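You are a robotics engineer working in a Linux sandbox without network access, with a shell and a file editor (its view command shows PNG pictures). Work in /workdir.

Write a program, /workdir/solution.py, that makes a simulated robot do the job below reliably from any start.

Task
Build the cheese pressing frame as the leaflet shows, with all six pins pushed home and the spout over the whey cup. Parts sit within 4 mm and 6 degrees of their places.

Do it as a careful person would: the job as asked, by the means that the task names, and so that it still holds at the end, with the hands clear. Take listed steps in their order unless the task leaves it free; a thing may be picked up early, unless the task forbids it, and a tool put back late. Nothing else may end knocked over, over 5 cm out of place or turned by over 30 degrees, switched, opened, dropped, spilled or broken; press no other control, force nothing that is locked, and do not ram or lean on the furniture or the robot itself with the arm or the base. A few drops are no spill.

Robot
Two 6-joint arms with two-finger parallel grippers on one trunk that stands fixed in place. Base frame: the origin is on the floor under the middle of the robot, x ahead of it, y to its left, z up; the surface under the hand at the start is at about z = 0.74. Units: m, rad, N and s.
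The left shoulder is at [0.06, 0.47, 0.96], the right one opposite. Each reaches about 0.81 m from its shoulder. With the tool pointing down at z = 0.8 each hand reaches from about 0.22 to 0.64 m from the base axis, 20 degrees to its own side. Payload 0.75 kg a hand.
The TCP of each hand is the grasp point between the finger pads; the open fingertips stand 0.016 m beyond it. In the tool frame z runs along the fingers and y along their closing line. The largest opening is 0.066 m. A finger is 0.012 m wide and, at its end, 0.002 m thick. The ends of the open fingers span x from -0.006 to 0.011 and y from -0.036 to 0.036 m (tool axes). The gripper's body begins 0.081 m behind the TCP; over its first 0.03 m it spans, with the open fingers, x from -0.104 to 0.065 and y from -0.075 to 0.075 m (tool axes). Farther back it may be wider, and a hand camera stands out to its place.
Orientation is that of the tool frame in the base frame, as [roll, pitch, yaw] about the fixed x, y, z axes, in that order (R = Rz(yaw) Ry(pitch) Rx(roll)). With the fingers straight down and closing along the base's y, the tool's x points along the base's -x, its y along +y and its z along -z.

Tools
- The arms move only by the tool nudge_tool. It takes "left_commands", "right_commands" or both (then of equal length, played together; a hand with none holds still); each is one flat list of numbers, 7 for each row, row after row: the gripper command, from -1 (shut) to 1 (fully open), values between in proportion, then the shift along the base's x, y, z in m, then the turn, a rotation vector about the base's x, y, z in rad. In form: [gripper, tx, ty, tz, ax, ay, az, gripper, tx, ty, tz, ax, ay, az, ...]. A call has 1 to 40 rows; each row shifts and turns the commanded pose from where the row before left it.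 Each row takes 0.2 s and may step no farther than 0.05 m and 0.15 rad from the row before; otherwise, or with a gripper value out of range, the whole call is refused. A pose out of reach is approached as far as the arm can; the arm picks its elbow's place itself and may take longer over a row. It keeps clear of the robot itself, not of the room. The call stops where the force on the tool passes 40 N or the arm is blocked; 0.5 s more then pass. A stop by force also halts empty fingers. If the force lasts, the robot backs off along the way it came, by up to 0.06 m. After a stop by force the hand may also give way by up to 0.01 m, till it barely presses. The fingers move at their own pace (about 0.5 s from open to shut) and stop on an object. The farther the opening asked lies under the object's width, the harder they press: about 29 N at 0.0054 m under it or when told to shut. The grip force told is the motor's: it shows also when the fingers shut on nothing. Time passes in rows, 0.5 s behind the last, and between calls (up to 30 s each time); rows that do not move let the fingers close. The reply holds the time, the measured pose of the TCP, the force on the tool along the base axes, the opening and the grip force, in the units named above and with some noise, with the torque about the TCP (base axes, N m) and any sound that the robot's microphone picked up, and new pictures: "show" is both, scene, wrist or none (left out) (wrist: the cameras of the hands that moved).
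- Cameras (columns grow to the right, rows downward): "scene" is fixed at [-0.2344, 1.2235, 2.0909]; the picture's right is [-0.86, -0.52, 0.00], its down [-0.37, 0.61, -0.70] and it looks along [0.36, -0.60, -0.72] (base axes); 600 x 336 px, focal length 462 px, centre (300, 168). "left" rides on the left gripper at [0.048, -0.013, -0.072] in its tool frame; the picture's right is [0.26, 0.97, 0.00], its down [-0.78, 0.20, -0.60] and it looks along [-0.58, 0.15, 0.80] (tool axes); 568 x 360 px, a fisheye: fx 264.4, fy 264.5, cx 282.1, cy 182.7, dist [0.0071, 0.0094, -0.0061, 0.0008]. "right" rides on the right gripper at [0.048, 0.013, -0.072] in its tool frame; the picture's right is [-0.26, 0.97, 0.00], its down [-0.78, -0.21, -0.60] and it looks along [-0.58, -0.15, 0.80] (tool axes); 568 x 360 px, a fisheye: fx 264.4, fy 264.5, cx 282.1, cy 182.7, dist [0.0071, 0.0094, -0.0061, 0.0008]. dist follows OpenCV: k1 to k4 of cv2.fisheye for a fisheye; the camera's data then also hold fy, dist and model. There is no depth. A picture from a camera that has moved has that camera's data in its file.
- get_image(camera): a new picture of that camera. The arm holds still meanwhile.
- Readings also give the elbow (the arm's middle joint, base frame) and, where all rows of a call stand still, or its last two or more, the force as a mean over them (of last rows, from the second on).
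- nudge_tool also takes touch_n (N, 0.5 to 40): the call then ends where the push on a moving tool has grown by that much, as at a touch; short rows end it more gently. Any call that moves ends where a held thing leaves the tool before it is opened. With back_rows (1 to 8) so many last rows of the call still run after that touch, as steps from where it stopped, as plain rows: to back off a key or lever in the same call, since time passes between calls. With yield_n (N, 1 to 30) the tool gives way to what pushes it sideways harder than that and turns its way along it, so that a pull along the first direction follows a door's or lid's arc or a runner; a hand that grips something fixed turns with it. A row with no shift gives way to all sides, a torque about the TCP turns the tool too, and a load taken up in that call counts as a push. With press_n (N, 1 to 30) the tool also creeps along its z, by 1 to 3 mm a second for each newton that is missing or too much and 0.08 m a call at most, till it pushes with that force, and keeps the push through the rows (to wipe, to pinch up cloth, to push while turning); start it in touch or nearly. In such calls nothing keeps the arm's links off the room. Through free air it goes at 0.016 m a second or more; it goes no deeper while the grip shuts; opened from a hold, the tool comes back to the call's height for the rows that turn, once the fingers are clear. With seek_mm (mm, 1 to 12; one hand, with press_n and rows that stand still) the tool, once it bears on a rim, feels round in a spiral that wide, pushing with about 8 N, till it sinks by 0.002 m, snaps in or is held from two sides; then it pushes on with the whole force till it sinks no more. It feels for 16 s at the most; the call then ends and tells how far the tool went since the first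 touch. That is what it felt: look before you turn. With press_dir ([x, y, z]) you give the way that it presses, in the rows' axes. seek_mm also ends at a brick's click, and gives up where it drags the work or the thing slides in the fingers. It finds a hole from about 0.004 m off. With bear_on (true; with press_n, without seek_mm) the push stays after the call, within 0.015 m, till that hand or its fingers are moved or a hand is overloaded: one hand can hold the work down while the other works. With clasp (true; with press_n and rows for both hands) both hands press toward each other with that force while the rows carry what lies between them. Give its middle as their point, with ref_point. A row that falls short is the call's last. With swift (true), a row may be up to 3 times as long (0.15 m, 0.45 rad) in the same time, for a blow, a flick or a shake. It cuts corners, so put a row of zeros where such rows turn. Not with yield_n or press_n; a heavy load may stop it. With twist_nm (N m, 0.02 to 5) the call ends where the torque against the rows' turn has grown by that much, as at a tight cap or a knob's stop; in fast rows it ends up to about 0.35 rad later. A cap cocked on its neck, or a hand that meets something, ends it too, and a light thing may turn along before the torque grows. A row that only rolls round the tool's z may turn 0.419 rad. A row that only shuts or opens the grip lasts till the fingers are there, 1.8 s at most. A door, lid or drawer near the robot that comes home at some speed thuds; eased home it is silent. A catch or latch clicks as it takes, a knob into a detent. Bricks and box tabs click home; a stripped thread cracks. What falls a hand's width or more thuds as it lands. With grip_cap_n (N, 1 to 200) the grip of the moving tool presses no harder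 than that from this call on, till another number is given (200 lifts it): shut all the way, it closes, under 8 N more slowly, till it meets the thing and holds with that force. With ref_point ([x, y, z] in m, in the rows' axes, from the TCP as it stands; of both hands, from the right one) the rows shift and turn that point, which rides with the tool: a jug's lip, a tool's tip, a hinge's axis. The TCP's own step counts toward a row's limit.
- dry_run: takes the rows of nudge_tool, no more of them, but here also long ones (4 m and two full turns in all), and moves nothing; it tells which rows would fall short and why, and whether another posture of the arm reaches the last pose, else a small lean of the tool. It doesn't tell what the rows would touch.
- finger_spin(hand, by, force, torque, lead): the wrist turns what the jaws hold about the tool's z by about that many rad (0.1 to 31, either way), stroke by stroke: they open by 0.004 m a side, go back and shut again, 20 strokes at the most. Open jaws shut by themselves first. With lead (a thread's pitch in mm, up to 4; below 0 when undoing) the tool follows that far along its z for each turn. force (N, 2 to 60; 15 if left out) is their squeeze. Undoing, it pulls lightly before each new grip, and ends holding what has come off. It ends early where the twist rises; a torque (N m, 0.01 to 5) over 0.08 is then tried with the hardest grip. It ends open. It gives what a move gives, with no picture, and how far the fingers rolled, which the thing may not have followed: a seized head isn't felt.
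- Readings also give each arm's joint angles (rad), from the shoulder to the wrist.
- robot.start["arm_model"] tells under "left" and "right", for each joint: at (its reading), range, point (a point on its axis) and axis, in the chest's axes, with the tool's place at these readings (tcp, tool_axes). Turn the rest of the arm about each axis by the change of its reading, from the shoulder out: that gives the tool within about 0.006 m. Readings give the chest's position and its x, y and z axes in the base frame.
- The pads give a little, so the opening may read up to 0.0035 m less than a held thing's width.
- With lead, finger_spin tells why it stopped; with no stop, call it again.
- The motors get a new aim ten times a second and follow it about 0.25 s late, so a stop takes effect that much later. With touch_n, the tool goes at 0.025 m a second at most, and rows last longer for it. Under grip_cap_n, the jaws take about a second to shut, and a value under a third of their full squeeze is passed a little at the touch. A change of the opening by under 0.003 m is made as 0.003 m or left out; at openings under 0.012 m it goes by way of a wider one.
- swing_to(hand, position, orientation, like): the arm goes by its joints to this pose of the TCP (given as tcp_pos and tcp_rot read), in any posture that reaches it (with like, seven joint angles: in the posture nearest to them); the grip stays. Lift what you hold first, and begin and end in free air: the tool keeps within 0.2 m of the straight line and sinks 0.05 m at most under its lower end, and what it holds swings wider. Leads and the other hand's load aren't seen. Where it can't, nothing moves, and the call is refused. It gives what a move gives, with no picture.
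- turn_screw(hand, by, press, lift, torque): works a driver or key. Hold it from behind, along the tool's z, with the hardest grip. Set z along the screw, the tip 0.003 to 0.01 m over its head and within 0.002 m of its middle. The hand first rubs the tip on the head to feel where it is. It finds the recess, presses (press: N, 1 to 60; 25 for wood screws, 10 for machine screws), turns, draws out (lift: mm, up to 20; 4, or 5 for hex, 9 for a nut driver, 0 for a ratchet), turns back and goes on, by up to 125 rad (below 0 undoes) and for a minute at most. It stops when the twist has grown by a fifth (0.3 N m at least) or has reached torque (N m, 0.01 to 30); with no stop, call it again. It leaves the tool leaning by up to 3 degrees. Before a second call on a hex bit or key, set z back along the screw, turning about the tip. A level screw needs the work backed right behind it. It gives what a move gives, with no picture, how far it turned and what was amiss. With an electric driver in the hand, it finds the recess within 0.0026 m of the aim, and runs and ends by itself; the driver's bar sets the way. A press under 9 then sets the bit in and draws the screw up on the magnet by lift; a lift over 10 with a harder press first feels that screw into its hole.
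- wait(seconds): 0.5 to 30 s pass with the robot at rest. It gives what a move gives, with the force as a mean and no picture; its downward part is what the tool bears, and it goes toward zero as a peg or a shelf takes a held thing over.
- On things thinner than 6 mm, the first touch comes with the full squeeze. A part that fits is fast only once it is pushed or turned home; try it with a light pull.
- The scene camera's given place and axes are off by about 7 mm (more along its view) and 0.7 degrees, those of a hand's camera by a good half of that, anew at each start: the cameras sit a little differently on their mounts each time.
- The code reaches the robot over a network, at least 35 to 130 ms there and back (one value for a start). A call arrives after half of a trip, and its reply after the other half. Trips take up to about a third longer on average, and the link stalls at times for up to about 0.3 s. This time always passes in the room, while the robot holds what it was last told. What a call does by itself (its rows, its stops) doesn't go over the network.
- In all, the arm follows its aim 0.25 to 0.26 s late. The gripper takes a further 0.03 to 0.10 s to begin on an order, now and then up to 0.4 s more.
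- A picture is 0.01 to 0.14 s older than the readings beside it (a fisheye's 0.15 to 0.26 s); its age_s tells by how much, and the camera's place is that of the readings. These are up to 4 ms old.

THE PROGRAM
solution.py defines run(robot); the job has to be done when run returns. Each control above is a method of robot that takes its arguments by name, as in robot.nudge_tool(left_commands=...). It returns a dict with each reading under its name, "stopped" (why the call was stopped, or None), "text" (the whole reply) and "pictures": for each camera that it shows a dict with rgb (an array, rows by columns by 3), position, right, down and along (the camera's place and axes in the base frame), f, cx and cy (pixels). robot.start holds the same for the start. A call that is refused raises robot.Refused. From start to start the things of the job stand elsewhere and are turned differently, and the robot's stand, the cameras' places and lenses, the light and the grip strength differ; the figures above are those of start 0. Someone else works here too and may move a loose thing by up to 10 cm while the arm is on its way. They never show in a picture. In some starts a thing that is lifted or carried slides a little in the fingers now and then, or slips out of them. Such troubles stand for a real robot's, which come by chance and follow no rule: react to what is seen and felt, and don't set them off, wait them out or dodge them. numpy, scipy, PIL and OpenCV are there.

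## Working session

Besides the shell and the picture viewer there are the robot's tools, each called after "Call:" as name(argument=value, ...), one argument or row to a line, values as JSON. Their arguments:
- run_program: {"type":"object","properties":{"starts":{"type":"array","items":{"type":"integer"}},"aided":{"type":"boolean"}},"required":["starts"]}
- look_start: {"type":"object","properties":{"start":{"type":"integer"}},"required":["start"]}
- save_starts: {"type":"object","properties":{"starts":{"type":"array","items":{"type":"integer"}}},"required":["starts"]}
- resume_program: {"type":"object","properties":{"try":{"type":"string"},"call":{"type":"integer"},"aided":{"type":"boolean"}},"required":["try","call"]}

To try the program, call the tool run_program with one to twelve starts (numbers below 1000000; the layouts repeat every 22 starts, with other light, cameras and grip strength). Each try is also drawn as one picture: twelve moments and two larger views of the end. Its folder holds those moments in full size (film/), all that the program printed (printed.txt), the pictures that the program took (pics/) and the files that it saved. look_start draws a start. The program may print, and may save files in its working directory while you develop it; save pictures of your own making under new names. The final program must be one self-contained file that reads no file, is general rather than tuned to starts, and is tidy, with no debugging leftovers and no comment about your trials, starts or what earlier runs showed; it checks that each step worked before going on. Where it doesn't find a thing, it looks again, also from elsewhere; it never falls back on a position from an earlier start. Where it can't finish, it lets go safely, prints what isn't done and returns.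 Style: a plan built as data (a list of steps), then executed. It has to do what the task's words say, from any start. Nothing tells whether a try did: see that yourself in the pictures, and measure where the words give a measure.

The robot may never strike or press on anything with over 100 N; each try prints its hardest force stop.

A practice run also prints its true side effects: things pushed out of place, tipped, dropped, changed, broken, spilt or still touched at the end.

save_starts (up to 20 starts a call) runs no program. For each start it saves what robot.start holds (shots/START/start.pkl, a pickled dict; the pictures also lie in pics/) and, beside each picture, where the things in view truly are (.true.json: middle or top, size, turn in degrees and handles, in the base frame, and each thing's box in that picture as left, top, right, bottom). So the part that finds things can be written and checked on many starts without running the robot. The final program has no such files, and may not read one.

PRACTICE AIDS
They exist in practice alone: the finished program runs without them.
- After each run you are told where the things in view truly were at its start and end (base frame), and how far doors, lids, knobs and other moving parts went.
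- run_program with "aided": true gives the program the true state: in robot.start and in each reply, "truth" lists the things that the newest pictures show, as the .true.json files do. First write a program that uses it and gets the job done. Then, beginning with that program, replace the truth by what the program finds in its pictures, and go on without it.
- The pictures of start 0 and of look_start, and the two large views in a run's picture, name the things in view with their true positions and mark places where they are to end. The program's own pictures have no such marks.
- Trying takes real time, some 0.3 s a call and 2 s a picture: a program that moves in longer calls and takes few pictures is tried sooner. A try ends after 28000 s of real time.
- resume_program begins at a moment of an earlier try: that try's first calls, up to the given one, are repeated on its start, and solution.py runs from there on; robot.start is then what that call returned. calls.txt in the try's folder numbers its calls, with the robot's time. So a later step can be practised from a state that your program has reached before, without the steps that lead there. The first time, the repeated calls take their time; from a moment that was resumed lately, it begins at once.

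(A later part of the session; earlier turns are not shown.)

```bash
cd /workdir; cat src/a_geom.py src/c_hand.py src/f_arm.py
```

```text
"""Builds the cheese pressing frame with two arms, guided by the hand cameras.

The parts are known as shapes (edges and solids). Their edges are fitted to the pictures, which tells
where a part lies, where the hand truly is, and how a part sits in the fingers. The job is a list of
steps; for each one a planner picks an arm and a grip, and passes the part over the table to the other
arm where one grip cannot do both the picking and the fitting.
"""
import collections
import contextlib
import functools
import itertools
from dataclasses import dataclass, field, replace

import cv2
import numpy as np
from scipy.sparse.csgraph import dijkstra
from scipy.spatial import ConvexHull, cKDTree

MM = 1e-3
DEG = np.pi / 180
EX, EY, EZ = np.eye(3)
SIDES = ("left", "right")
TABLE = 0.74


# ---------------------------------------------------------------- frames

def unit(v):
    v = np.asarray(v, float)
    return v / (np.linalg.norm(v, axis=-1, keepdims=True) + 1e-12)


def turn(vector):
    """Rotation matrix of a rotation vector."""
    return cv2.Rodrigues(np.asarray(vector, float).reshape(3, 1))[0]


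def turn_of(matrix):
    """Rotation vector of a rotation matrix."""
    axis = np.array([matrix[2, 1] - matrix[1, 2], matrix[0, 2] - matrix[2, 0], matrix[1, 0] - matrix[0, 1]]) / 2
    sine, cosine = np.linalg.norm(axis), (np.trace(matrix) - 1) / 2
    if sine < 1e-7:
        return axis if cosine > 0 else cv2.Rodrigues(np.array(matrix))[0].ravel()
    return axis / sine * np.arctan2(sine, cosine)


def turns(axis, angles):
    """Rotation matrices about the x, y or z axis (0, 1, 2), for one angle or many."""
    i, j = (axis + 1) % 3, (axis + 2) % 3
    out = np.zeros(np.shape(angles) + (3, 3))
    out[..., axis, axis] = 1
    out[..., i, i] = out[..., j, j] = np.cos(angles)
    out[..., j, i], out[..., i, j] = np.sin(angles), -np.sin(angles)
    return out


rx, ry, rz = (functools.partial(turns, axis) for axis in range(3))


def frame(position=(0, 0, 0), rotation=np.eye(3)):
    pose = np.eye(4)
    pose[:3, :3], pose[:3, 3] = rotation, position
    return pose


def inverse(pose):
    return frame(-pose[:3, :3].T @ pose[:3, 3], pose[:3, :3].T)


def carry(pose, points):
    return np.asarray(points) @ pose[:3, :3].T + pose[:3, 3]


def shifted(pose, by):
    return frame(pose[:3, 3] + by, pose[:3, :3])


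def backed(tool, by):
    return shifted(tool, -by * tool[:3, 2])


def nudged(pose, step):
    """The pose shifted by step[:3] and turned by step[3:] about its own origin, in the outer axes."""
    return frame(pose[:3, 3] + step[:3], turn(step[3:]) @ pose[:3, :3])


def step_to(start, goal):
    """The step that nudged() needs to get from one pose to another."""
    return np.concatenate([goal[:3, 3] - start[:3, 3], turn_of(goal[:3, :3] @ start[:3, :3].T)])


def spread(shift, angle, axes=np.eye(3)):
    """Covariance of a step, from standard deviations along and about the given axes (columns)."""
    cov = np.zeros((6, 6))
    cov[:3, :3] = axes @ np.diag(np.broadcast_to(shift, 3) ** 2) @ axes.T
    cov[3:, 3:] = axes @ np.diag(np.broadcast_to(angle, 3) ** 2) @ axes.T
    return cov


def leverage(origin, point):
    """Turns a step about the origin into the same motion told as a step about the point."""
    matrix = np.eye(6)
    matrix[:3, 3:] = np.cross(np.eye(3), point - origin).T
    return matrix


def both(rotation):
    """A rotation that acts on the shift and on the turn of a step."""
    return np.kron(np.eye(2), rotation)


def across(axis):
    """Two unit vectors at right angles to an axis and to each other."""
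    first = unit(np.cross(axis, EX if abs(axis[0]) < 0.9 else EY))
    return first, np.cross(axis, first)


def other_side(side):
    return SIDES[1 - SIDES.index(side)]


def heading(vector):
    return np.arctan2(vector[1], vector[0])


def wrap(angle):
    return (angle + np.pi) % (2 * np.pi) - np.pi


DOWN = np.diag([-1.0, 1.0, -1.0])


# ---------------------------------------------------------------- the hand

@functools.lru_cache(maxsize=64)
def _finger_shape(half_gap):
    shape = Shape(1.5)
    for sign in (1, -1):
        def at(x, y, z):
            return x, sign * (half_gap + y), z

        shape.line(at(-1.6, 0, 16), at(-18.3, 4.55, -31))
        shape.line(at(-1.6, 0, 16), at(8.1, 0, 16))
        shape.line(at(8.1, 2.5, 16), at(17.8, 22.3, -31))
        tip = [at(x, y, 16) for x in (-1.6, 8.1) for y in (0, 2.5)]
        neck = [at(x, y, -42) for x in (-22.2, 20.3) for y in (5.6, 26.9)]
        back = [at(x, y, z) for x, z in ((-29, -50), (-29, -58), (-21, -81), (21, -81)) for y in (6, 28)]
        shape.hull(tip + neck)
        shape.hull(neck + back)
        shape.tube(at(16, 5.8, -52.5), at(16, 29, -52.5), 12.5, ends=(False, False), sides=False)
    return shape


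def finger_shape(gap):
    """Both fingers in the tool's frame."""
    return _finger_shape(round(gap / MM * 5) / 10)


def palm_shape():
    """The gripper's body, its camera and its bracket in the tool's frame."""
    shape = Shape()
    shape.solid(24, 75, -105, -78)
    shape.solid(14, 32, -95, -66, x=53)
    shape.solid(45, 30, -150, -95, x=20)
    shape.hull([(x, y, z) for x, z in ((-40, -95), (-113, -100), (-127, -120), (-110, -148), (-40, -148)) for y in (-27, 27)])
    shape.solid(35, 31, -232, -105, x=-5)
    return shape


PALM = palm_shape()


# ---------------------------------------------------------------- the arms

class Chain:
    """Kinematics of one arm."""

    LOW = np.array([-1.9, -1.2, 0.44, -2.9, 0.13, -2.93])
    HIGH = np.array([1.9, 1.212, 2.85, 2.9, 2.12, 2.93])
    EASE = np.array([0.3, 0.16, 0.49, 0.4, 0.54, 0.25])
    UPPER, FORE, HAND = np.array([0.0595, 0, 0.3]), 0.3, 0.1998
    CRANK = np.arctan2(UPPER[0], UPPER[2])

    def __init__(self, side, chest):
        self.sign = 1 if side == "right" else -1
        self.shoulder = np.array([0.06, -0.47 * self.sign, 0]) + chest

    def links(self, joints):
        """Tool poses, elbows and wrists for rows of joint angles."""
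        q = np.atleast_2d(joints)
        upper = rz(self.sign * q[:, 0]) @ ry(q[:, 1])
        fore = upper @ ry(q[:, 2])
        elbow = self.shoulder + upper @ self.UPPER
        wrist = elbow + fore[:, :, 2] * self.FORE
        poses = np.tile(np.eye(4), (len(q), 1, 1))
        poses[:, :3, :3] = fore @ rz(self.sign * q[:, 3]) @ ry(q[:, 4]) @ rz(self.sign * q[:, 5])
        poses[:, :3, 3] = wrist + poses[:, :3, 2] * self.HAND
        return poses, elbow, wrist

    def pose(self, joints):
        return self.links(joints)[0][0]

    def jacobian(self, joints):
        poses = self.links(joints + np.vstack([np.zeros(6), 1e-6 * np.eye(6)]))[0]
        return np.array([step_to(poses[0], pose) for pose in poses[1:]]).T / 1e-6

    def solve(self, poses):
        """Joint angles for tool poses, with the elbow up and the wrist bent forward. Out of reach, the arm is straight."""
        poses = np.reshape(poses, (-1, 4, 4))
        wrist = poses[:, :3, 3] - poses[:, :3, 2] * self.HAND - self.shoulder
        span, upper = np.linalg.norm(wrist, axis=1), np.linalg.norm(self.UPPER)
        bend = np.arccos(np.clip((span ** 2 - upper ** 2 - self.FORE ** 2) / (2 * upper * self.FORE), -1, 1))
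        swing = np.arctan2(wrist[:, 1], wrist[:, 0])
        lean = (np.arctan2(np.hypot(wrist[:, 0], wrist[:, 1]), wrist[:, 2])
                - np.arctan2(self.FORE * np.sin(bend), upper + self.FORE * np.cos(bend)))
        m = (rz(swing) @ ry(lean + bend)).transpose(0, 2, 1) @ poses[:, :3, :3]
        return np.column_stack([self.sign * swing, lean - self.CRANK, bend + self.CRANK,
                                self.sign * np.arctan2(m[:, 1, 2], m[:, 0, 2]), np.arccos(np.clip(m[:, 2, 2], -1, 1)),
                                self.sign * np.arctan2(m[:, 2, 1], -m[:, 2, 0])])

    def strain(self, joints, margin=0.0):
        """A cost that grows toward the joints' limits, a straight elbow and a straight wrist; infinite beyond them."""
        room = np.minimum(joints - self.LOW, self.HIGH - joints) + margin * self.EASE / self.EASE[1]
        return np.where((room > 0).all(-1), (np.clip(1 - room / self.EASE, 0, 1) ** 2).sum(-1), np.inf)

    def near(self, pose, joints):
        """The joint angles for a pose that is close to that of the given ones."""
        scale = np.array([1, 1, 1, 0.15, 0.15, 0.15])
        for _ in range(4):
            jacobian, miss = self.jacobian(joints) * scale[:, None], step_to(self.pose(joints), pose) * scale
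            joints = joints + np.linalg.solve(jacobian.T @ jacobian + 1e-4 * np.eye(6), jacobian.T @ miss)
        return joints
```

```bash
cd /workdir; cat src/g_belief.py src/l_motion.py
```

```text
# ---------------------------------------------------------------- what is known

@dataclass(eq=False)
class Thing:
    """A part. Its pose is in the base frame, or in the tool's frame while a hand holds it. A fitted one rests on its mates."""
    kind: str
    pose: np.ndarray
    slot: slice
    holder: str = None
    grip: object = None
    fitted: bool = False
    lost: bool = False
    sightings: int = 0

    @property
    def shape(self):
        return SHAPES[self.kind]


class Limb:
    """An arm's readings and the estimated errors that lie between them and the true poses."""

    OFFSETS = np.diag(np.array([0.02, 0.012, 0.015, 0.035, 0.035, 0.06]) ** 2)
    DRIFT = spread(1.3 * MM, 0.3 * DEG)
    MOUNT = spread(3.5 * MM, 0.35 * DEG)

    def __init__(self, side, start, claim):
        self.side, self.chain = side, Chain(side, np.array(start["chest position"]))
        self.offsets, self.drift = np.zeros(6), np.zeros(6)
        self.slots = claim(self.OFFSETS), claim(self.DRIFT), claim(self.MOUNT)
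        self.joints, self.gap = self.read(start)
        self.nominal = inverse(self.chain.pose(self.joints)) @ View(start["pictures"][side]).pose
        self.mount, self.pictures = self.nominal.copy(), 1
        self.table_tone = np.array([-0.31, 0.03, 5.1])
        self.anchors = 0        # the pictures that have tied this arm's camera to the base plate

    def read(self, reply):
        """The joint angles that agree best with the readings of the joints and of the tool's pose, and the jaws' opening."""
        roll, pitch, yaw = reply[self.side + "_tcp_rot"]
        pose = frame(reply[self.side + "_tcp_pos"], rz(yaw) @ ry(pitch) @ rx(roll))
        joints = np.delete(reply[self.side + "_joint angles"], 2)
        weights = 0.55e-3 / np.repeat([0.25 * MM, 1e-3], 3)
        jacobian, miss = self.chain.jacobian(joints) * weights[:, None], step_to(self.chain.pose(joints), pose) * weights
        return joints + np.linalg.solve(jacobian.T @ jacobian + np.eye(6), jacobian.T @ miss), reply[self.side + "_finger_gap"]

    def joints_at(self, camera):
        """The joint angles at which the camera's pose reads like this. Its place on the tool is averaged over the readings."""
        self.pictures += 1
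        step = step_to(self.nominal, inverse(self.chain.pose(self.joints)) @ camera)
        if np.linalg.norm(step[:3]) < 2 * MM:
            self.nominal = nudged(self.nominal, step / self.pictures)
        return self.chain.near(camera @ inverse(self.nominal), self.joints)

    def tool(self):
        """Where the tool truly is."""
        return nudged(self.chain.pose(self.joints + self.offsets), self.drift)


class Table:
    """A map of where the bare table top has been seen, and the fixtures that follow from it."""

    CELL = 5 * MM

    def __init__(self):
        self.xs, self.ys = np.arange(0.08, 1.1, self.CELL), np.arange(-0.9, 0.9, self.CELL)
        self.grid = np.stack(np.meshgrid(self.xs, self.ys, [TABLE], indexing="ij"), -1)[:, :, 0]
        self.seen, self.bare = (np.zeros(self.grid.shape[:2], bool) for _ in range(2))
        self.fixtures, self.beyond, self.top = [Body(SHAPES["leaflet"], frame([0.58, 0, TABLE]))], [], None

    def place_fixtures(self, base):
        """The leaflet's stand is the gap in the table top behind the base."""
        evidence = np.where(self.bare, 1, -0.6 * self.seen).astype(np.float32)
        stand = np.ones((26, 92), np.float32)
        stand[4:, 4:-4] = -1
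        scores = cv2.filter2D(evidence, -1, stand, anchor=(46, 4), borderType=cv2.BORDER_CONSTANT)
        offset = self.grid - base
        scores[(np.abs(offset[..., 0] - 0.24) > 0.1) | (np.abs(offset[..., 1]) > 0.22)] = -np.inf
        corner = self.grid[np.unravel_index(np.argmax(scores), scores.shape)]
        self.fixtures = [Body(SHAPES["leaflet"], frame(corner))]

    def outline(self, things):
        """The top reaches at least as far as the things on it, and on while whole lines of cells are bare.

        Beyond its right end stands a neighbour's work.
        """
        points = np.vstack([carry(thing.pose, thing.shape.skeleton) for thing in things])
        rows, columns = (slice(index.min(), index.max() + 1) for index in self.cells(points[points[:, 0] < 0.72]))

        def widened(span, shares):
            ends = []
            for start, way in ((span.start, -1), (span.stop - 1, 1)):
                beyond = shares[start::way][1:]
                clear = (beyond > 0.85) & (np.minimum.accumulate(beyond) > 0.4)
                ends.append(start + way * (np.flatnonzero(clear).max(initial=-1) + 1))
            return slice(ends[0], ends[1] + 1)

        rows, columns = widened(rows, self.bare[:, columns].mean(1)), widened(columns, self.bare[rows].mean(0))
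        self.top = np.zeros(self.bare.shape, np.uint8)
        self.top[rows, columns] = 1
        self.beyond = [Body(SHAPES["neighbour"], frame([0.53, self.ys[columns.start] - 0.02, TABLE]))]

    def cells(self, points):
        index = np.rint((points[..., :2] - self.grid[0, 0, :2]) / self.CELL).astype(int)
        return np.clip(index[..., 0], 0, len(self.xs) - 1), np.clip(index[..., 1], 0, len(self.ys) - 1)


class Belief:
    """An extended Kalman filter over the errors of both arms and the poses of all things."""

    FLOOR = spread(0.15 * MM, 0.15 * DEG)

    def __init__(self, start):
        self.cov = np.zeros((0, 0))
        self.limbs = {side: Limb(side, start, self._claim) for side in SIDES}
        self.things, self.hints, self.table = [], [], Table()
        self.rng = np.random.default_rng(0)

    def _claim(self, cov):
        size = len(self.cov)
        self.cov = np.pad(self.cov, (0, 6))
        self.cov[size:, size:] = cov
        return slice(size, size + 6)

    def add(self, kind, pose, cov):
        """Enters a thing that has been found. It takes the place of the nearest lost one of its kind."""
        lost = [thing for thing in self.things if thing.kind == kind and thing.lost]
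        if not lost:
            self.things.append(Thing(kind, pose, self._claim(cov)))
            return self.things[-1]
        thing = min(lost, key=lambda thing: np.linalg.norm(thing.pose[:3, 3] - pose[:3, 3]))
        thing.lost, thing.fitted, thing.sightings = False, False, 0
        self.restate(thing, pose, np.zeros((6, len(self.cov))), cov)
        return thing

    def known(self):
        return [thing for thing in self.things if not thing.lost]

    def of_kind(self, kind):
        return [thing for thing in self.known() if thing.kind == kind]

    def missing(self, kind):
        return KINDS[kind].count - len(self.of_kind(kind))

    def occupied(self, kind, pose, others=()):
        """Whether a thing at this pose would lie deep in a known one."""
        core = carry(pose, KINDS[kind].core)
        bodies = [Body(thing.shape, self.pose(thing)) for thing in self.things
                  if not thing.lost and not (thing.kind in FIXED and kind in ("pin", "peg"))]
        for body in bodies + self.table.fixtures + list(others):
            distances = body.shape.distance(carry(inverse(body.pose), core))
            if (distances < 0).mean() > 0.25 or distances.min() < -6 * MM:
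                return True
        return False

    def pose(self, thing):
        return self.limbs[thing.holder].tool() @ thing.pose if thing.holder else thing.pose

    def camera(self, side):
        return self.limbs[side].tool() @ self.limbs[side].mount

    def hand_bodies(self, side):
        limb = self.limbs[side]
        return [Body(finger_shape(limb.gap), limb.tool()), Body(PALM, limb.tool())]

    # Slopes tell how a pose (as a step in the base frame) depends on the whole state.

    def tool_slopes(self, side, point=None):
        limb = self.limbs[side]
        slopes = np.zeros((6, len(self.cov)))
        slopes[:, limb.slots[0]], slopes[:, limb.slots[1]] = limb.chain.jacobian(limb.joints + limb.offsets), np.eye(6)
        return slopes if point is None else leverage(limb.tool()[:3, 3], point) @ slopes

    def camera_slopes(self, side, point):
        limb, slopes = self.limbs[side], self.tool_slopes(side, point)
        slopes[:, limb.slots[2]] = leverage(self.camera(side)[:3, 3], point) @ both(limb.tool()[:3, :3])
        return slopes

    def slopes(self, thing, point=None):
        origin = self.pose(thing)[:3, 3]
        slopes = self.tool_slopes(thing.holder, origin) if thing.holder else np.zeros((6, len(self.cov)))
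        slopes[:, thing.slot] = both(self.limbs[thing.holder].tool()[:3, :3]) if thing.holder else np.eye(6)
        return slopes if point is None else leverage(origin, point) @ slopes

    def doubt(self, slopes):
        return slopes @ self.cov @ slopes.T + spread(0.02 * MM, 0.02 * DEG)

    def absorb(self, slopes, information, pull, floor=FLOOR):
        """Takes in a measurement of the step that the slopes describe, trusting it no better than the floor."""
        damping = np.linalg.inv(np.eye(6) + information @ floor)
        information, pull = damping @ information, damping @ pull
        link = self.cov @ slopes.T
        gain = link @ np.linalg.inv(np.eye(6) + information @ slopes @ link)
        change = gain @ pull
        self.cov = self.cov - gain @ information @ link.T
        self.cov = (self.cov + self.cov.T) / 2
        for limb in self.limbs.values():
            limb.offsets = limb.offsets + change[limb.slots[0]]
            limb.drift = limb.drift + change[limb.slots[1]]
            limb.mount = nudged(limb.mount, change[limb.slots[2]])
        for thing in self.things:
            thing.pose = nudged(thing.pose, change[thing.slot])

    def restate(self, thing, pose, slopes, cov):
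        """Gives a thing a new pose that hangs on the state by the slopes, with some doubt of its own."""
        rows = slopes @ self.cov
        self.cov[thing.slot, :], self.cov[:, thing.slot] = rows, rows.T
        self.cov[thing.slot, thing.slot] = rows @ slopes.T + cov
        thing.pose = pose

    def loosen(self, thing, cov):
        """Adds doubt, given in the base frame, to a thing's pose."""
        axes = both(self.limbs[thing.holder].tool()[:3, :3]) if thing.holder else np.eye(6)
        self.cov[thing.slot, thing.slot] += axes.T @ cov @ axes

    def attach(self, thing, side, grip):
        """The jaws have shut on a thing: they centre it and line it up with their pads."""
        tool = self.limbs[side].tool()
        slopes = both(tool[:3, :3].T) @ (self.slopes(thing) - self.tool_slopes(side, thing.pose[:3, 3]))
        pose, nominal = inverse(tool) @ thing.pose, inverse(grip.tool)
        back = leverage(grip.pad, pose[:3, 3])
        shaken = spread(np.array([0.5, 3, 0.5]) * MM, np.array([12 if grip.makeshift else 4, 1.2, 4]) * DEG)
        self.restate(thing, pose, slopes, back @ shaken @ back.T)
        thing.holder, thing.grip, thing.fitted = side, grip, False
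        slopes = np.zeros((6, len(self.cov)))
        slopes[:, thing.slot] = np.linalg.inv(back)
        firm = (0 if grip.makeshift else 1) / ((4 if thing.kind == "dish" else 1.2) * DEG) ** 2
        information = np.diag([0, 1 / (0.5 * MM) ** 2, 0, firm, 0, firm])
        self.absorb(slopes, information, information @ slopes[:, thing.slot] @ step_to(pose, nominal))

    def detach(self, thing, cov):
        pose, slopes = self.pose(thing), self.slopes(thing)
        thing.holder = None
        self.restate(thing, pose, slopes, cov)

    def tie(self, thing, mate, pose, cov):
        """Takes a thing to be at a pose that hangs on a mate, give or take the covariance."""
        self.restate(thing, pose, self.slopes(mate, pose[:3, 3]), cov)

    def lay_pins(self):
        """A pin's roll does not show, so it is taken to lie level; and no pin lies in the table."""
        for pin in self.of_kind("pin"):
            if not (pin.holder or pin.fitted) and abs(pin.pose[2, 0]) < 0.9:
                beside = unit(np.cross(EZ, pin.pose[:3, 0]))
                pin.pose = frame(pin.pose[:3, 3], np.column_stack([pin.pose[:3, 0], beside, np.cross(pin.pose[:3, 0], beside)]))
                points = carry(pin.pose, pin.shape.skeleton)
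                lowest = points[np.argmin(points[:, 2])]
                if lowest[2] < TABLE - 0.3 * MM:
                    information = np.diag([0, 0, 1 / (0.5 * MM) ** 2, 0, 0, 0])
                    self.absorb(self.slopes(pin, lowest), information, information[2] * (TABLE - lowest[2]))

    def held(self, side):
        return next((thing for thing in self.things if thing.holder == side), None)

    def move(self, side, joints, jolt=0.0):
        """New joint readings: the farther the arm has gone, the more of its drift is new."""
        limb = self.limbs[side]
        keep = np.exp(-np.linalg.norm(joints - limb.joints) / 0.5 - jolt)
        limb.joints, limb.drift, slot = joints, limb.drift * keep, limb.slots[1]
        self.cov[slot, :] *= keep
        self.cov[:, slot] *= keep
        self.cov[slot, slot] += (1 - keep ** 2) * limb.DRIFT

    def read(self, reply):
        for side, limb in self.limbs.items():
            joints, limb.gap = limb.read(reply)
            self.move(side, joints)


# ---------------------------------------------------------------- moving a hand

class Setback(Exception):
    """Something has not gone as planned. The belief tells where things stand, and the step is planned anew."""


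class Hand:
    """Moves one arm to true poses. A joint stands still while its aim is within a band round it, which the rows make up for."""

    STIFFNESS = np.array([50, 240, 220, 55, 40, 10])
    PLAY = np.array([2.6, 5.0, 7.8, 2.2, 3.2, 2.3]) * 1e-3
    PLAY_BY_REACH = np.array([0, 21, 3, 0, 0, 0]) * 1e-3
    SAG_BY_REACH = np.array([0, 37, 28, 46, 16, 0]) * 1e-3
    RUN_UP = np.array([5, 14, 12]) * 1e-3

    def __init__(self, robot, belief, side):
        self.robot, self.belief, self.side, self.limb = robot, belief, side, belief.limbs[side]
        self.bias, self.play, self.ways, self.opening, self.parked = np.zeros(6), self.PLAY, np.zeros(6), MAX_GAP, False
        self.aim = self.band(self.limb.joints)[0]

    def band(self, joints):
        """The middle and the half width of the aims at which the joints stay where they are."""
        reach = self.limb.chain.jacobian(joints)[2]
        return joints + self.bias + self.SAG_BY_REACH * reach, self.play + self.PLAY_BY_REACH * np.abs(reach)

    def call(self, rows, **options):
        """Sends rows of steps, and takes in the readings."""
        order = 2 * self.opening / MAX_GAP - 1
        commands = [float(value) for row in rows for value in (order, *row)]
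        reply = self.robot.nudge_tool(**{self.side + "_commands": commands}, **options)
        self.belief.read(reply)
        self.parked = False
        if reply["stopped"]:
            self.aim, self.bias = self.limb.joints.copy(), np.zeros(6)
        return reply

    def drive(self, rows, ways=None):
        """Runs rows to their end. Told which way each joint was driven through free air, it checks where they have got to."""
        rows, start, before = rows + [np.zeros(6)], self.limb.joints, self.ways
        self.ways = np.zeros(6)
        for first in range(0, len(rows), 40):
            stopped = self.call(rows[first:first + 40])["stopped"]
            if stopped:
                raise Setback(f"the {self.side} arm was stopped: {stopped}")
        if ways is not None:
            self.settle(ways, before, self.limb.joints - start)

    def settle(self, ways, before, change):
        """Finds the bands anew. What stays the same from place to place is an error of the aim itself."""
        middle, play = self.band(self.limb.joints)
        slack, far = self.aim - middle, min(np.abs(change).max() / 0.6, 1)
        error = slack - np.where(ways == 0, np.clip(slack, -play, play), ways * play)
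        if np.linalg.norm(self.limb.chain.jacobian(self.limb.joints)[:3] @ error) > (9 + 30 * far) * MM:
            self.relax()
            self.aim = self.band(self.limb.joints)[0]
            raise Setback(f"the {self.side} arm was held up")
        self.ways = np.where(ways * change > 1e-3, ways, 0)
        widening = 0.06 * (self.ways * before < 0) * (far < 0.17) * np.clip(error * ways, -self.PLAY, self.PLAY)
        bias = self.bias + error - widening * ways
        self.bias, self.play = np.clip(bias * (1 - 0.45 * far), -0.035, 0.035), self.play + widening
        self.aim = self.aim + self.bias - bias

    def rows_to(self, aim):
        step = step_to(self.limb.chain.pose(self.aim), self.limb.chain.pose(aim))
        count = int(max(np.linalg.norm(step[:3]) / 0.048, np.linalg.norm(step[3:]) / 0.145)) + 1
        self.aim = aim
        return [step / count] * count

    def follow(self, path):
        """Runs through rows of joint readings."""
        at, rows, ways = self.limb.joints, [], np.zeros(6)
        for joints in path:
            change = np.where(np.abs(joints - at) > 0.4e-3, joints - at, 0)
            at, ways = at + change, np.where(change == 0, ways, np.sign(change))
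            middle, play = self.band(at)
            rows += self.rows_to(middle + ways * play)
        self.drive(rows, ways)

    def relax(self):
        """Stops pushing."""
        self.drive(self.rows_to(self.band(self.limb.joints)[0]))

    def travel(self, goal, exact=False):
        """Goes to true joint angles by a free route. To be exact, it takes stock shortly before the end."""
        limb = self.limb
        corners = Scene(self.belief, self.side).route(goal, limb.gap)
        if corners is None:
            raise Setback(f"the {self.side} arm has no free route")
        path = []
        for start, end in zip(corners, corners[1:]):
            span = np.linalg.norm((end - start) * (0.55, 0.55, 0.45, 0.2, 0.25, 0.2))
            shares = np.linspace(0, 1, int(span / 0.026) + 3)[1:, None]
            shares = 0.5 * shares + 0.25 * (1 - np.cos(np.pi * shares))
            path += [*(start + shares * (end - start)), end]
        path = np.array(path) - limb.offsets
        for leg in np.split(path, [-6] if len(path) > 14 and exact else []):
            self.follow(leg)

    def travel_to(self, tool):
        self.travel(self.limb.chain.solve(tool)[0], True)

    def glide(self, goal, stride=6 * MM):
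        """Goes straight to a true pose."""
        limb, start = self.limb, self.limb.tool()
        step = step_to(start, goal)
        count = int(max(np.linalg.norm(step[:3]), 0.2 * np.linalg.norm(step[3:])) / stride) + 1
        path = limb.chain.solve(np.array([nudged(start, step * share) for share in np.arange(count + 1) / count]))
        path = limb.joints + path[1:] - path[0]
        if not np.isfinite(limb.chain.strain(path, 0.016)).all():
            raise Setback(f"the {self.side} arm cannot reach")
        self.follow([limb.joints + np.clip(path[0] - limb.joints, -0.5e-3, 0.5e-3), *path])

    def run_up(self, goal, natural):
        """A shift much like the natural one, from which each large joint has some way to go to the goal, and one way only."""
        chain = self.limb.chain
        start, end = chain.solve(np.array([shifted(goal, natural), goal]))
        leads = np.array(list(itertools.product(*[[lead] if abs(lead) > least else [least, -least]
                                                  for lead, least in zip(start - end, self.RUN_UP)], [0], [0], [0])))
        shifts = chain.links(end + leads)[2] - chain.links(end)[2]
        return shifts[np.argmin(np.linalg.norm(shifts - natural, axis=1) - 0.9 * shifts @ unit(natural))]

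    def steer(self, goal, point, way):
        """Brings a point of the hand to where it is at a goal pose, finely across the way. A plain shift does this best."""
        limb, tool = self.limb, self.limb.tool()
        tolerance = spread(np.array([0.3, 0.3, 0.9]) * MM, 2 * DEG, np.column_stack([*across(way), way]))
        scale = np.linalg.cholesky(np.linalg.inv(tolerance)).T @ leverage(tool[:3, 3], point)
        miss, effects = scale @ step_to(tool, goal), scale @ limb.chain.jacobian(limb.joints + limb.offsets)
        middle, play = self.band(limb.joints)
        rates, slack = np.linalg.inv(limb.chain.jacobian(self.aim))[:, :3], self.aim - middle
        shift = self.miss(goal, point)
        for wide in np.array([5, 2, 0.7, 0.25]) * MM:
            shifts = np.vstack([shift, self.belief.rng.normal(shift, wide, (400, 3))])
            slacks = slack + shifts @ rates.T
            kept = np.clip(slacks, -play, play)
            doubts = 0.12 * np.abs(kept - np.clip(slack, -play, play)) * np.linalg.norm(effects, axis=0)
            best = np.argmin(((miss - (slacks - kept) @ effects.T) ** 2 + doubts ** 2).sum(1))
            shift, change = shifts[best], (slacks - kept)[best]
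        self.aim = limb.chain.near(shifted(limb.chain.pose(self.aim), shift), self.aim)
        count = int(np.linalg.norm(shift) / (4.5 * MM)) + 1
        self.drive([np.append(shift / count, np.zeros(3))] * count, np.sign(change) * (np.abs(change) > 0.7e-3))

    def miss(self, goal, point):
        """The shift that a point of the hand still has to make."""
        return point - carry(self.limb.tool() @ inverse(goal), point)

    def close_in(self, goal, point, way, shares, tolerance):
        """Steers to a goal pose by shares of what is left, and on until it is met closely enough across the way."""
        for share in shares:
            rest = (share - 1) * self.miss(goal, point)
            self.steer(shifted(goal, rest), point + rest, way)
        for slack in (1, 1.15, 1.4, 1.8):
            miss = self.miss(goal, point)
            if np.linalg.norm(np.cross(miss, way)) < slack * tolerance and abs(miss @ way) < 2.5 * MM:
                return
            self.steer(goal, point, way)

    def push(self, goal, force):
        """Heads for a true pose in touch with something. Each joint is aimed beyond it by as much as the force will bend it."""
        limb = self.limb
        start, end, beyond = limb.chain.solve(np.array([limb.tool(), goal, shifted(goal, force * MM)]))
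        ways = np.clip((beyond - start) / 1e-3, -1, 1)
        here, there = (middle + ways * play for middle, play in map(self.band, (limb.joints, limb.joints + end - start)))
        taking_up = self.rows_to(np.where(ways * (here - self.aim) > 0, here, self.aim))
        lean = force @ limb.chain.jacobian(end)[:3] / self.STIFFNESS
        self.drive(taking_up + [row / 2 for row in self.rows_to(there + lean) * 2])

    def slide(self, line, way, goal, most, level, wiggle=0.0):
        """Pushes down a line to a height, as hard as that takes, up to the most. Returns the height reached.

        The line gives the tool's pose and its leading point for a height. The arm is softer on a level line, so the stages
        are shorter there. Where it sticks on the way, the hand tries a wiggle to each side.
        """
        give = ((way @ self.limb.chain.jacobian(self.limb.joints)[:3]) ** 2 / self.STIFFNESS).sum()
        asides = [sign * wiggle * axis for axis in across(way) for sign in (1, -1)]
        height, force, easy, aside, untried = -self.miss(*line(0)) @ way, 0.4, True, np.zeros(3), 4
        for _ in range(36):
            stage = height - np.clip((height + 1 * MM) * easy, 1.5 * MM, (8 if level else 16) * MM)
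            stage = goal if stage < goal + 2 * MM * easy else stage
            if stage < 0:
                force = max(force, min(most, 3 if level else 1.5))
            self.push(shifted(line(stage)[0], aside), -force * way)
            before, height = height, -self.miss(*line(0)) @ way
            stuck = height > before - 0.7 * MM
            easy, untried = not stuck and height < stage + 2.5 * MM, untried if stuck else 4
            if stage == goal and height < goal + 2.5 * MM:
                break
            if stuck and wiggle and untried and force > 0.4 * most and height > 4.5 * MM:
                asides, aside, untried = asides[1:] + asides[:1], asides[0], untried - 1
            elif stuck and force >= most:
                break
            else:
                force = np.clip(1.6 * force + 1 if stuck else force + (height - stage) / give, 0.4, most)
        return height

    def seek(self, direction, force):
        """Feels round for an opening, and pushes into it."""
        reply = self.call([np.zeros(6)] * 3, press_n=force, seek_mm=4, press_dir=[float(value) for value in direction])
        if not reply["stopped"]:
            self.aim = self.limb.chain.near(shifted(self.limb.chain.pose(self.band(self.limb.joints)[0]), direction * force * MM), self.aim)

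    def jaws(self, opening, **options):
        self.opening = opening
        self.call([np.zeros(6)] * 3, **options)

    def park(self):
        if not self.parked:
            self.travel(self.limb.chain.solve(frame([0.28, -0.5 * self.limb.chain.sign, 1.02], DOWN))[0])
            self.parked = True
```

```bash
cd /workdir; cat src/k_planner.py src/i_grips.py
```

```text
# ---------------------------------------------------------------- choosing arms, grips, spots and viewpoints

@dataclass
class Berth:
    """Where a part is taken or left: its pose there, the way out, how far that runs in its mates, and the mates."""
    pose: np.ndarray
    way: np.ndarray = field(default_factory=EZ.copy)
    depth: float = 0.0
    mates: tuple = ()


@dataclass
class Hold:
    """How an arm serves a berth: the grip, the symmetry that the part is turned by, and the opening of the jaws."""
    cost: float
    side: str
    grip: Grip
    symmetry: np.ndarray
    gap: float


@dataclass
class Move:
    """The next move of a part: the hold that picks it up, and the spot for it if it cannot go straight to its seat."""
    cost: float
    thing: Thing
    pick: Hold
    spot: Berth = None


BACK_OFF = 60 * MM      # the open hand comes and goes this far along its fingers
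STAND_OFF = 25 * MM     # a part is brought this near to its mates by a free route
RELAY_COST = 1.6        # of setting a part down and taking it anew; an easy hold costs nothing
POOR = 4.5
NO_MOVE = Move(np.inf, None, None)
EYE = np.array([48, 0, -72]) * MM   # the camera, in the tool's frame
SPOUT = np.array([-76, 0, 28]) * MM
KNOB_END = np.array([-21.5, 0, -2]) * MM
SAG = frame([0, 0, -0.5 * MM], ry(-2.5 * DEG))      # of a pin in its hole, under the weight of its knob
TIP = frame([0, 0, 0.5 * MM], rx(9 * DEG))          # of the lever in its forks, while no pin holds it
PIVOT = np.array([0, 85, 10.8]) * MM
RAISED = frame(PIVOT, rx(-3 * DEG)) @ frame(-PIVOT)     # the lever as it is held for its first pin: it bears on the tall post alone
FRONT = unit(np.array([-1, 0, 0.6]))


@functools.cache
def usable_grips(kind):
    """The grips in which the part stays clear of the palm. Those that hide its leading end or its spout from the camera cost more."""
    palm, grips = hand_skin()[0][~hand_skin()[1].any(1)], []
    for grip in GRIPS[kind][0]:
        if SHAPES[kind].distance(carry(grip.tool, palm)).min() > 5 * MM:
            end = carry(inverse(grip.tool), {"pin": (0.04, 0, 0), "dish": SPOUT}.get(kind, (0, 0, 0)))
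            hidden = end[0] > EYE[0] and kind not in ("lever", "guide bar") or kind == "dish" and abs(end[1]) < 0.05
            grips.append(replace(grip, cost=grip.cost + 0.5 * hidden))
    return grips


def stations(tools, berth):
    """Tool poses on the way of the open hand to the part, and on the way of the part out of the berth."""
    backs, outs = np.array([0, 0.2, 0.5, 1]) * BACK_OFF, np.linspace(0, berth.depth + STAND_OFF, 4)[1:]
    poses = np.repeat(tools[:, None], len(backs) + len(outs), 1)
    poses[:, :len(backs), :3, 3] -= backs[:, None] * tools[:, None, :3, 2]
    poses[:, len(backs):, :3, 3] += outs[:, None] * berth.way
    return poses, len(backs)


def strains(limb, tools):
    joints = limb.chain.solve(tools).reshape(tools.shape[:-2] + (6,))
    return limb.chain.strain(joints - limb.offsets), joints


def right_way_up(kind, pose):
    """The symmetries that leave a part, as it lies, with that side up for which its grips are made."""
    ups = (pose @ GRIPS[kind][1])[:, 2, :3] @ (-EY if KINDS[kind].resting[2, 1] else EZ)
    return GRIPS[kind][1][ups > ups.max() - 0.02]


def opening_for(width, spare=8 * MM):
    return np.clip(width + spare, 13 * MM, MAX_GAP)


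def holds(scene, kind, berth, grips, taking):
    """The best hold for each of these grips that can serve the berth."""
    if not grips:
        return {}
    symmetries = GRIPS[kind][1] if berth.mates else right_way_up(kind, berth.pose)
    in_part = np.array([grip.tool for grip in grips])
    which, turned = (grid.ravel() for grid in np.indices((len(grips), len(symmetries))))
    poses, opened = stations(berth.pose @ symmetries[turned] @ in_part[which], berth)
    strain, joints = strains(scene.limb, poses)
    cost = strain.max(1)
    if kind == "pin" and not berth.mates:
        cost += 2 * np.abs((berth.pose @ symmetries[turned])[:, 2, 1])
    keep = np.flatnonzero(cost < 2.5)
    if not len(keep):
        return {}
    which, turned, joints, cost = which[keep], turned[keep], joints[keep], cost[keep]
    widths = np.array([grips[k].width for k in which])

    def crowding(rows, gaps):
        table, rest = (room.reshape(rows.shape[:2]).min(1) for room in scene.room(rows.reshape(-1, 6), np.repeat(gaps, rows.shape[1])))
        return np.where((table > -0.8 * MM) & (rest > -1.2 * MM), 1.2 * np.clip(1 - rest / (8 * MM), 0, 2) ** 2, np.inf)

    cost = cost + crowding(joints[:, opened:], widths) / 2
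    best = {}
    for spare, extra in ((20 * MM, 0.0), (11 * MM, 0.3), (6 * MM, 0.9)) if taking else ((8 * MM, 0.0),):
        gaps = opening_for(widths, spare)
        total = cost + crowding(joints[:, :opened], gaps) + extra
        for k in np.flatnonzero(np.isfinite(total)):
            grip = grips[which[k]]
            if grip not in best or total[k] < best[grip].cost:
                best[grip] = Hold(total[k], scene.side, grip, symmetries[turned[k]], gaps[k])
    return best


def free_spots(belief, thing, count):
    """Random poses in which the part would lie on the bare table clear of all others, and the room round each."""
    table, kind = belief.table, KINDS[thing.kind]
    free = table.top.copy()
    for body in table.fixtures + [Body(other.shape, other.pose) for other in belief.things
                                  if other is not thing and not other.lost and not other.holder]:
        rows, columns = table.cells(carry(body.pose, body.shape.skeleton))
        cv2.fillConvexPoly(free, cv2.convexHull(np.column_stack([columns, rows]).astype(np.int32)), 0)
    room = cv2.distanceTransform(free, cv2.DIST_L2, 5) * table.CELL
    cells = table.grid[(room > 20 * MM) & (table.grid[..., 0] < 0.7)]
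    poses = np.tile(np.eye(4), (count, 1, 1))
    poses[:, :3, :3], poses[:, :3, 3] = rz(belief.rng.uniform(-np.pi, np.pi, count)), cells[belief.rng.integers(len(cells), size=count)]
    poses = poses @ kind.resting
    room = room[table.cells(part_skin(kind.name)[:60] @ poses[:, :3, :3].transpose(0, 2, 1) + poses[:, None, :3, 3])].min(1)
    return poses[room > 11 * MM], room[room > 11 * MM]


def reach_costs(belief, kind, poses, others):
    """For each pose on the table a lower bound on the cost of serving it, with the holds at the move's other end."""
    best = np.full(len(poses), np.inf)
    for side, other in others.items():
        grips = sorted(other, key=lambda grip: grip.cost + other[grip].cost)[:40]
        if grips:
            limb = belief.limbs[side]
            near = np.flatnonzero(np.linalg.norm((poses[:, :3, 3] - limb.chain.shoulder)[:, :2], axis=1) < 0.72)
            in_part = right_way_up(kind, poses[0])[::1 + (kind not in ("pin", "guide bar")), None] @ np.array([grip.tool for grip in grips])
            costs = strains(limb, poses[near, None, None] @ in_part)[0] + [grip.cost + other[grip].cost for grip in grips]
            best[near] = np.minimum(best[near], costs.min((1, 2), initial=np.inf))
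    return best


def cost_of(move):
    return move.cost


def leaves_room(side, grip):
    """Whether a hand that holds the lever like this keeps to the right of the plunger."""
    return side == "right" and carry(grip.tool, hand_skin()[0])[:, 1].max() < -5 * MM


def easiest(served):
    """The best of the holds of both arms, or None."""
    return min((hold for side in served for hold in served[side].values()), key=lambda hold: hold.grip.cost + hold.cost, default=None)


def cheapest(first, second):
    """The cost of the best pair of holds with the same arm and grip, and the first of that pair."""
    pairs = [(grip.cost + hold.cost + second[side][grip].cost, hold)
             for side in first for grip, hold in first[side].items() if grip in second.get(side, ())]
    return min(pairs, key=lambda pair: pair[0], default=(np.inf, None))


class Planner:
    """Works out moves for one part. Things may be thought away, and ghosts (pairs of a side and a body) there once it is fitted."""

    def __init__(self, belief, thing, without=(), ghosts=(), berth=None):
        self.belief, self.thing, self.kind, self.berth = belief, thing, thing.kind, berth or Berth(thing.pose)
        self.scenes = {side: Scene(belief, side, (thing, *without), True, [body for whose, body in ghosts if whose == side])
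                       for side in SIDES if belief.held(side) in (None, thing)}
        self.now = Planner(belief, thing, without, (), berth) if ghosts else self

    def serve(self, berth, taking, among=None):
        return {side: holds(scene, self.kind, berth, list(among.get(side, ())) if among else usable_grips(self.kind), taking)
                for side, scene in self.scenes.items()}

    def picks(self):
        if self.thing.holder:
            grip = replace(self.thing.grip, tool=inverse(self.thing.pose), cost=0.0)
            return {self.thing.holder: {grip: Hold(0.0, self.thing.holder, grip, np.eye(4), grip.width)}}
        return self.serve(self.berth, True)

    def ease(self):
        """The cost of the easiest pick."""
        hold = easiest(self.picks)
        return hold.grip.cost + hold.cost if hold else np.inf

    def fittings(self, seat):
        """The holds that can bring the part into a seat. There are none while a loose thing lies in its way."""
        scene = next(iter(self.scenes.values()))
        swept = carry(seat.pose, part_skin(self.kind)) + np.linspace(0, seat.depth + STAND_OFF, 8)[:, None, None] * seat.way
        if scene.distances(swept, [body for thing, body in scene.things.items() if thing not in seat.mates]).min() < 1.5 * MM:
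            return {}
        grips = {side: usable_grips(self.kind) + list(self.picks.get(side, ())) * bool(self.thing.holder) for side in SIDES}
        return self.serve(seat, False, {side: [grip for grip in grips[side] if not grip.makeshift] for side in SIDES})

    def direct(self, fittings):
        cost, pick = cheapest(self.picks, fittings)
        return Move(cost, self.thing, pick)

    def relay(self, fittings=None, dislike=lambda places: 0):
        """The best move to a spot on the table, from which the part can then be fitted (if fittings are given)."""
        best = NO_MOVE
        for enough in (RELAY_COST + 1.5, POOR, POOR + 1):
            best = self.better_relay(best, fittings, dislike)
            if best.cost < enough:
                break
        return best

    def pass_on(self, side):
        """A move that at least brings the part well into the reach of an arm, or nearer to it."""
        def beyond(places):
            return np.maximum(np.linalg.norm((places - self.belief.limbs[side].chain.shoulder)[..., :2], axis=-1) - 0.63, 0)

        now = beyond(carry(self.belief.pose(self.thing) @ inverse(KINDS[self.kind].resting), np.zeros(3)))
        move = self.relay(None, lambda places: np.where(beyond(places) > max(now - 0.015, 0), np.inf, 25 * beyond(places)))
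        return replace(move, cost=move.cost + 2 * RELAY_COST)

    def better_relay(self, best, fittings, dislike):
        """Draws a new set of spots, and tries the most promising ones."""
        poses, room = free_spots(self.belief, self.thing, 12000)
        within, picks = np.ones(len(poses), bool), self.now.picks
        for served in filter(None, (picks, fittings)):
            shoulders = np.reshape([self.belief.limbs[side].chain.shoulder[:2] for side in served if served[side]], (-1, 2))
            within &= (np.linalg.norm(poses[:, None, :2, 3] - shoulders, axis=2) < 0.7).any(1)
        plain = RELAY_COST + 0.6 * np.clip(1 - room / (45 * MM), 0, 1) ** 2 + dislike(poses[:, :3, 3])
        within = np.flatnonzero(within & (plain < best.cost))[:900]
        if not len(within):
            return best
        poses, plain = poses[within], plain[within]
        bounds = plain + reach_costs(self.belief, self.kind, poses, picks)
        if fittings:
            bounds += reach_costs(self.belief, self.kind, poses, fittings)
        for tried, k in enumerate(np.argsort(bounds)[:40]):
            if bounds[k] + 0.03 * tried >= best.cost:
                break
            spot = Berth(poses[k])
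            cost, pick = cheapest(picks, self.now.serve(spot, False, picks))
            if fittings and np.isfinite(cost):
                cost += cheapest(self.serve(spot, True, fittings), fittings)[0]
            if cost + plain[k] < best.cost:
                best = Move(cost + plain[k], self.thing, pick, spot)
        return best


def prod(belief, pin, end, seat, run):
    """The arm and tool pose with which the shut fingertips best meet the end of a pin, coming some way along its axis."""
    tilt, swing, flip = (grid.ravel() * DEG for grid in np.meshgrid([15, 22, 30, 38, 46, 55], [-30, -15, 0, 15, 30], [0, 180]))
    tools = np.tile(np.eye(4), (len(tilt), 1, 1))
    tools[:, :3, :3] = rz(swing) @ ry(-tilt) @ DOWN @ rz(flip)
    corners = np.column_stack([np.where(flip, 8.1, -1.6), 0 * flip, 0 * flip + 16]) * MM
    tools[:, :3, 3] = end - np.einsum("nij,nj->ni", tools[:, :3, :3], corners)
    poses = np.array([[tool, shifted(tool, run * seat.way), backed(shifted(tool, 10 * MM * seat.way), 40 * MM)] for tool in tools])
    best = (np.inf, None, None)
    for side in SIDES:
        if not belief.held(side):
            strain, joints = strains(belief.limbs[side], poses)
            room = np.minimum(*Scene(belief, side, (pin,), True).room(joints.reshape(-1, 6), 0.0)).reshape(strain.shape).min(1)
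            cost = (strain.max(1) + np.where(room > 0, 1.2 * np.clip(1 - room / (8 * MM), 0, 1) ** 2, np.inf) + np.abs(tilt - 30 * DEG)
                    + np.abs(swing) + 0.3 * np.linalg.norm(joints[:, 0] - belief.limbs[side].joints, axis=1))
            if cost.min() < best[0]:
                best = cost.min(), side, tools[cost.argmin()]
    return best[1:]


def viewpoints(belief, side, target, distance, within, tried, axis):
    """Joint angles, best first, from which the camera sees a point clear of the fingers, from within some degrees of an axis."""
    limb, scene = belief.limbs[side], Scene(belief, side)
    sight = unit(limb.mount[:3, :3] @ [0, -0.36, 1])
    yaw, pitch, roll, far = (grid.ravel() for grid in np.meshgrid(
        np.arange(-180, 180, 15) * DEG, np.arange(-70, 51, 10) * DEG, np.array([-20, 0, 20]) * DEG, [0.85, 1, 1.2]))
    tools = np.tile(np.eye(4), (len(yaw), 1, 1))
    tools[:, :3, :3] = rz(yaw) @ ry(pitch) @ rx(roll) @ DOWN
    rays = tools[:, :3, :3] @ sight
    eyes = target - rays * distance * far[:, None]
    tools[:, :3, 3] = eyes - tools[:, :3, :3] @ limb.mount[:3, 3]
    strain, joints = strains(limb, tools)
    cost = (strain + 0.2 * np.linalg.norm(joints - limb.joints, axis=1) + 1.5 * np.abs(np.log(far)) + 0.5 * np.abs(roll)
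            + 4 * np.maximum(np.arccos(np.clip(-rays @ axis, -1, 1)) - within * DEG, 0))
    for eye in tried:
        cost += 2 * np.exp(-np.linalg.norm(eyes - eye, axis=1) / (0.35 * distance))
    order = np.argsort(cost)[:200]
    order = order[np.isfinite(cost[order])]
    if not len(order):
        return []
    held = belief.held(side)
    room = np.minimum(*scene.room(joints[order], MAX_GAP, held and (held.kind, held.pose)))
    cost = np.where(room > 15 * MM, cost[order], np.inf)
    for body in list(scene.things.values()) + scene.fixtures + scene.other:
        into = inverse(body.pose)
        if body.shape.distance(carry(into, [target]))[0] > 12 * MM:
            cost += 2 * body.shape.hides(carry(into, target), carry(into, eyes[order]), 4 * MM)
    return [joints[order[k]] for k in np.argsort(cost)[:4] if np.isfinite(cost[k])]


# ---------------------------------------------------------------- grips

@dataclass(eq=False)
class Grip:
    """A way to hold a part. A makeshift one is only good for setting the part down elsewhere."""
    tool: np.ndarray        # the tool's pose in the part's frame
    pad: np.ndarray         # where the pads touch, in the tool's frame
    width: float
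    cost: float
    makeshift: bool = False


def grips_at(point, closing, down, width, below, tilts, cost=0.0, skew=0, makeshift=False):
    """Grips on a point (mm) with the fingertips reaching so far below it, for tilts about the closing line.

    The tilts are given with their costs; a positive one leans the fingers toward closing x down.
    Each comes twice: with the camera on the leading side and on the trailing side.
    """
    closing, down = np.array(closing, float), np.array(down, float)
    skewing = turn(np.cross(closing, down) * skew * DEG)
    for (tilt, extra), sign in itertools.product(tilts.items(), (1, -1)):
        z = skewing @ turn(closing * tilt * DEG) @ down
        y = skewing @ closing * sign
        sunk = below - (width / 2 + 8) * abs(np.sin(skew * DEG))
        pad = np.array([3.2, 0, 16 - (sunk - 5 * abs(np.sin(tilt * DEG))) / np.cos(tilt * DEG)]) * MM
        rotation = np.column_stack([np.cross(y, z), y, z])
        yield Grip(frame(np.array(point) * MM - rotation @ pad, rotation), pad, width * MM, cost + extra,
                   makeshift or skew != 0)


def either_way(tilts):
    return {sign * tilt: cost for tilt, cost in tilts.items() for sign in (1, -1)}


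LEANS = {0: 0.0, 12: 0.0, 22: 0.05, 30: 0.15, 37: 0.35, 43: 0.7, 50: 1.3}
STRETCHES = {40: 1.2, 44: 1.3, 47: 1.4, 50: 1.5, 54: 1.7}


def stick_grips(heights, width):
    """For the posts and the plunger, which lie on their side and are fitted upright."""
    below, tilts = width / 2 - 2.5, either_way({0: 0.5, 12: 0.3, 22: 0.05, 30: 0.0, 37: 0.2, 43: 0.6})
    for height, cost in heights.items():
        yield from grips_at((0, 0, height), EX, EY, width, below, tilts, cost)
    for skew in (-22, -14, 14, 22):
        yield from grips_at((0, 0, min(heights)), EX, EY, width, below, either_way({0: 0, 20: 0}), abs(skew) / 15, skew)


def beam_grips(places, width, height):
    below = height / 2 - 2.2
    for y, cost in places.items():
        yield from grips_at((0, y, height / 2), EX, -EZ, width, below, either_way(LEANS), cost)
        for skew in (-24, -16, -9, 9, 16, 24):
            yield from grips_at((0, y, height / 2), EX, -EZ, width, below, either_way({0: 0, 22: 0}), cost + abs(skew) / 10, skew)


def eye_grips():
    """Grips on the lever's round eye, which leave the hand free to lean toward its shoulder."""
    for closing in rz(np.array([-40, -20, 20]) * DEG)[:, :, 0]:
        yield from grips_at((0, -150.2, 10.3), closing, -EZ, 32, 8.1, either_way({22: 0.1, 37: 0.35, 50: 0.8}), 1.4)


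def wall_grips(angles, radius, z, below):
    for outward in rz(angles * DEG)[:, :, 0]:
        yield from grips_at(radius * outward + z * EZ, outward, -EZ, 3.7, below, either_way(LEANS))


def skewed_grips(angles, radius, z, below, skews):
    """Grips on the near wall of a vessel that stands too far off for any other."""
    for outward, skew in itertools.product(rz(angles * DEG)[:, :, 0], skews):
        yield from grips_at(radius * outward + z * EZ, outward, -EZ, 3.7, below, either_way({43: 0.7, 50: 1.0, 57: 1.4}), abs(skew) / 12, skew)


def round_grips(z, width, below, highest):
    """Grips across a round part. To stretch for a far one, the very fingertips take it higher up."""
    yield from grips_at((0, 0, z), EX, -EZ, width, below, LEANS)
    yield from grips_at((0, 0, highest), EX, -EZ, width, min(below, 7), STRETCHES)


def pin_grips():
    tilts = either_way({0: 0.5, 12: 0.4, 22: 0.15, 30: 0.0, 37: 0.2})
    yield from grips_at((-13, 0, 0), EY, -EZ, 15.8, 5.8, tilts)
    yield from grips_at((-13, 0, 0), EY, -EZ, 15.8, 3.8, tilts, 0.6)
    for tilt, cost in either_way({0: 0.4, 15: 0.5, 30: 0.8}).items():
        yield from grips_at((-10.8, 0, 5.8), EX, -EZ, 21.6, 2 + 4 * abs(np.sin(tilt * DEG)), {tilt: cost}, makeshift=True)
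        for x in (8, 18):
            yield from grips_at((x, 0, 0), EY, -EZ, 6, 3, {tilt: cost}, x / 20, makeshift=True)


def spins(axis, count):
    return np.array([frame(rotation=rotation) for rotation in turns(axis, np.arange(count) * 2 * np.pi / count)])


# For each part its grips, and the turns that leave it the same.
GRIPS = {kind: (list(grips), symmetries) for kind, (grips, symmetries) in {
    "tall post": (stick_grips({85: 0.0, 102: 0.1}, 25.8), spins(2, 2)),
    "short post": (stick_grips({75: 0.0, 98: 0.2}, 25.8), spins(2, 2)),
    "plunger": (stick_grips({70: 0.3, 84: 0.0, 108: 0.2}, 19.0), spins(2, 2)),
    "guide bar": (beam_grips({0: 0.0, 22: 0.1, -22: 0.1, 45: 0.4, -45: 0.4}, 37.8, 17.6), spins(2, 2)),
    "lever": ([*beam_grips({-45: 0.1, -26: 0.0, 30: 0.4, 48: 0.6, -75: 0.4, -105: 0.9}, 10.8, 20.6), *eye_grips()], spins(2, 1)),
    "dish": ([*wall_grips(np.arange(-150, 151, 15), 48.2, 14.5, 5), *skewed_grips(np.arange(-150, 151, 30), 48.2, 12.5, 8, (-16, 16))],
             spins(2, 1)),
    "mould": ([*wall_grips(np.zeros(1), 36.2, 52.5, 7.5), *skewed_grips(np.zeros(1), 36.2, 52.5, 10.5, (-24, -12, 12, 24))], spins(2, 24)),
    "cup": (round_grips(20, 43.4, 10, 24), spins(2, 24)),
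    "follower": (round_grips(20, 31.4, 9.5, 23), spins(2, 24)),
    "peg": (round_grips(48, 10.4, 12, 62), spins(2, 24)),
    "large weight": (round_grips(8, 54, 5.7, 10), spins(2, 24)),
    "middling weight": (round_grips(8, 44, 5.7, 10), spins(2, 24)),
    "small weight": (round_grips(8, 34, 5.7, 10), spins(2, 24)),
    "pin": (pin_grips(), spins(0, 36)),
}.items()}
MAX_GAP = 66 * MM
```

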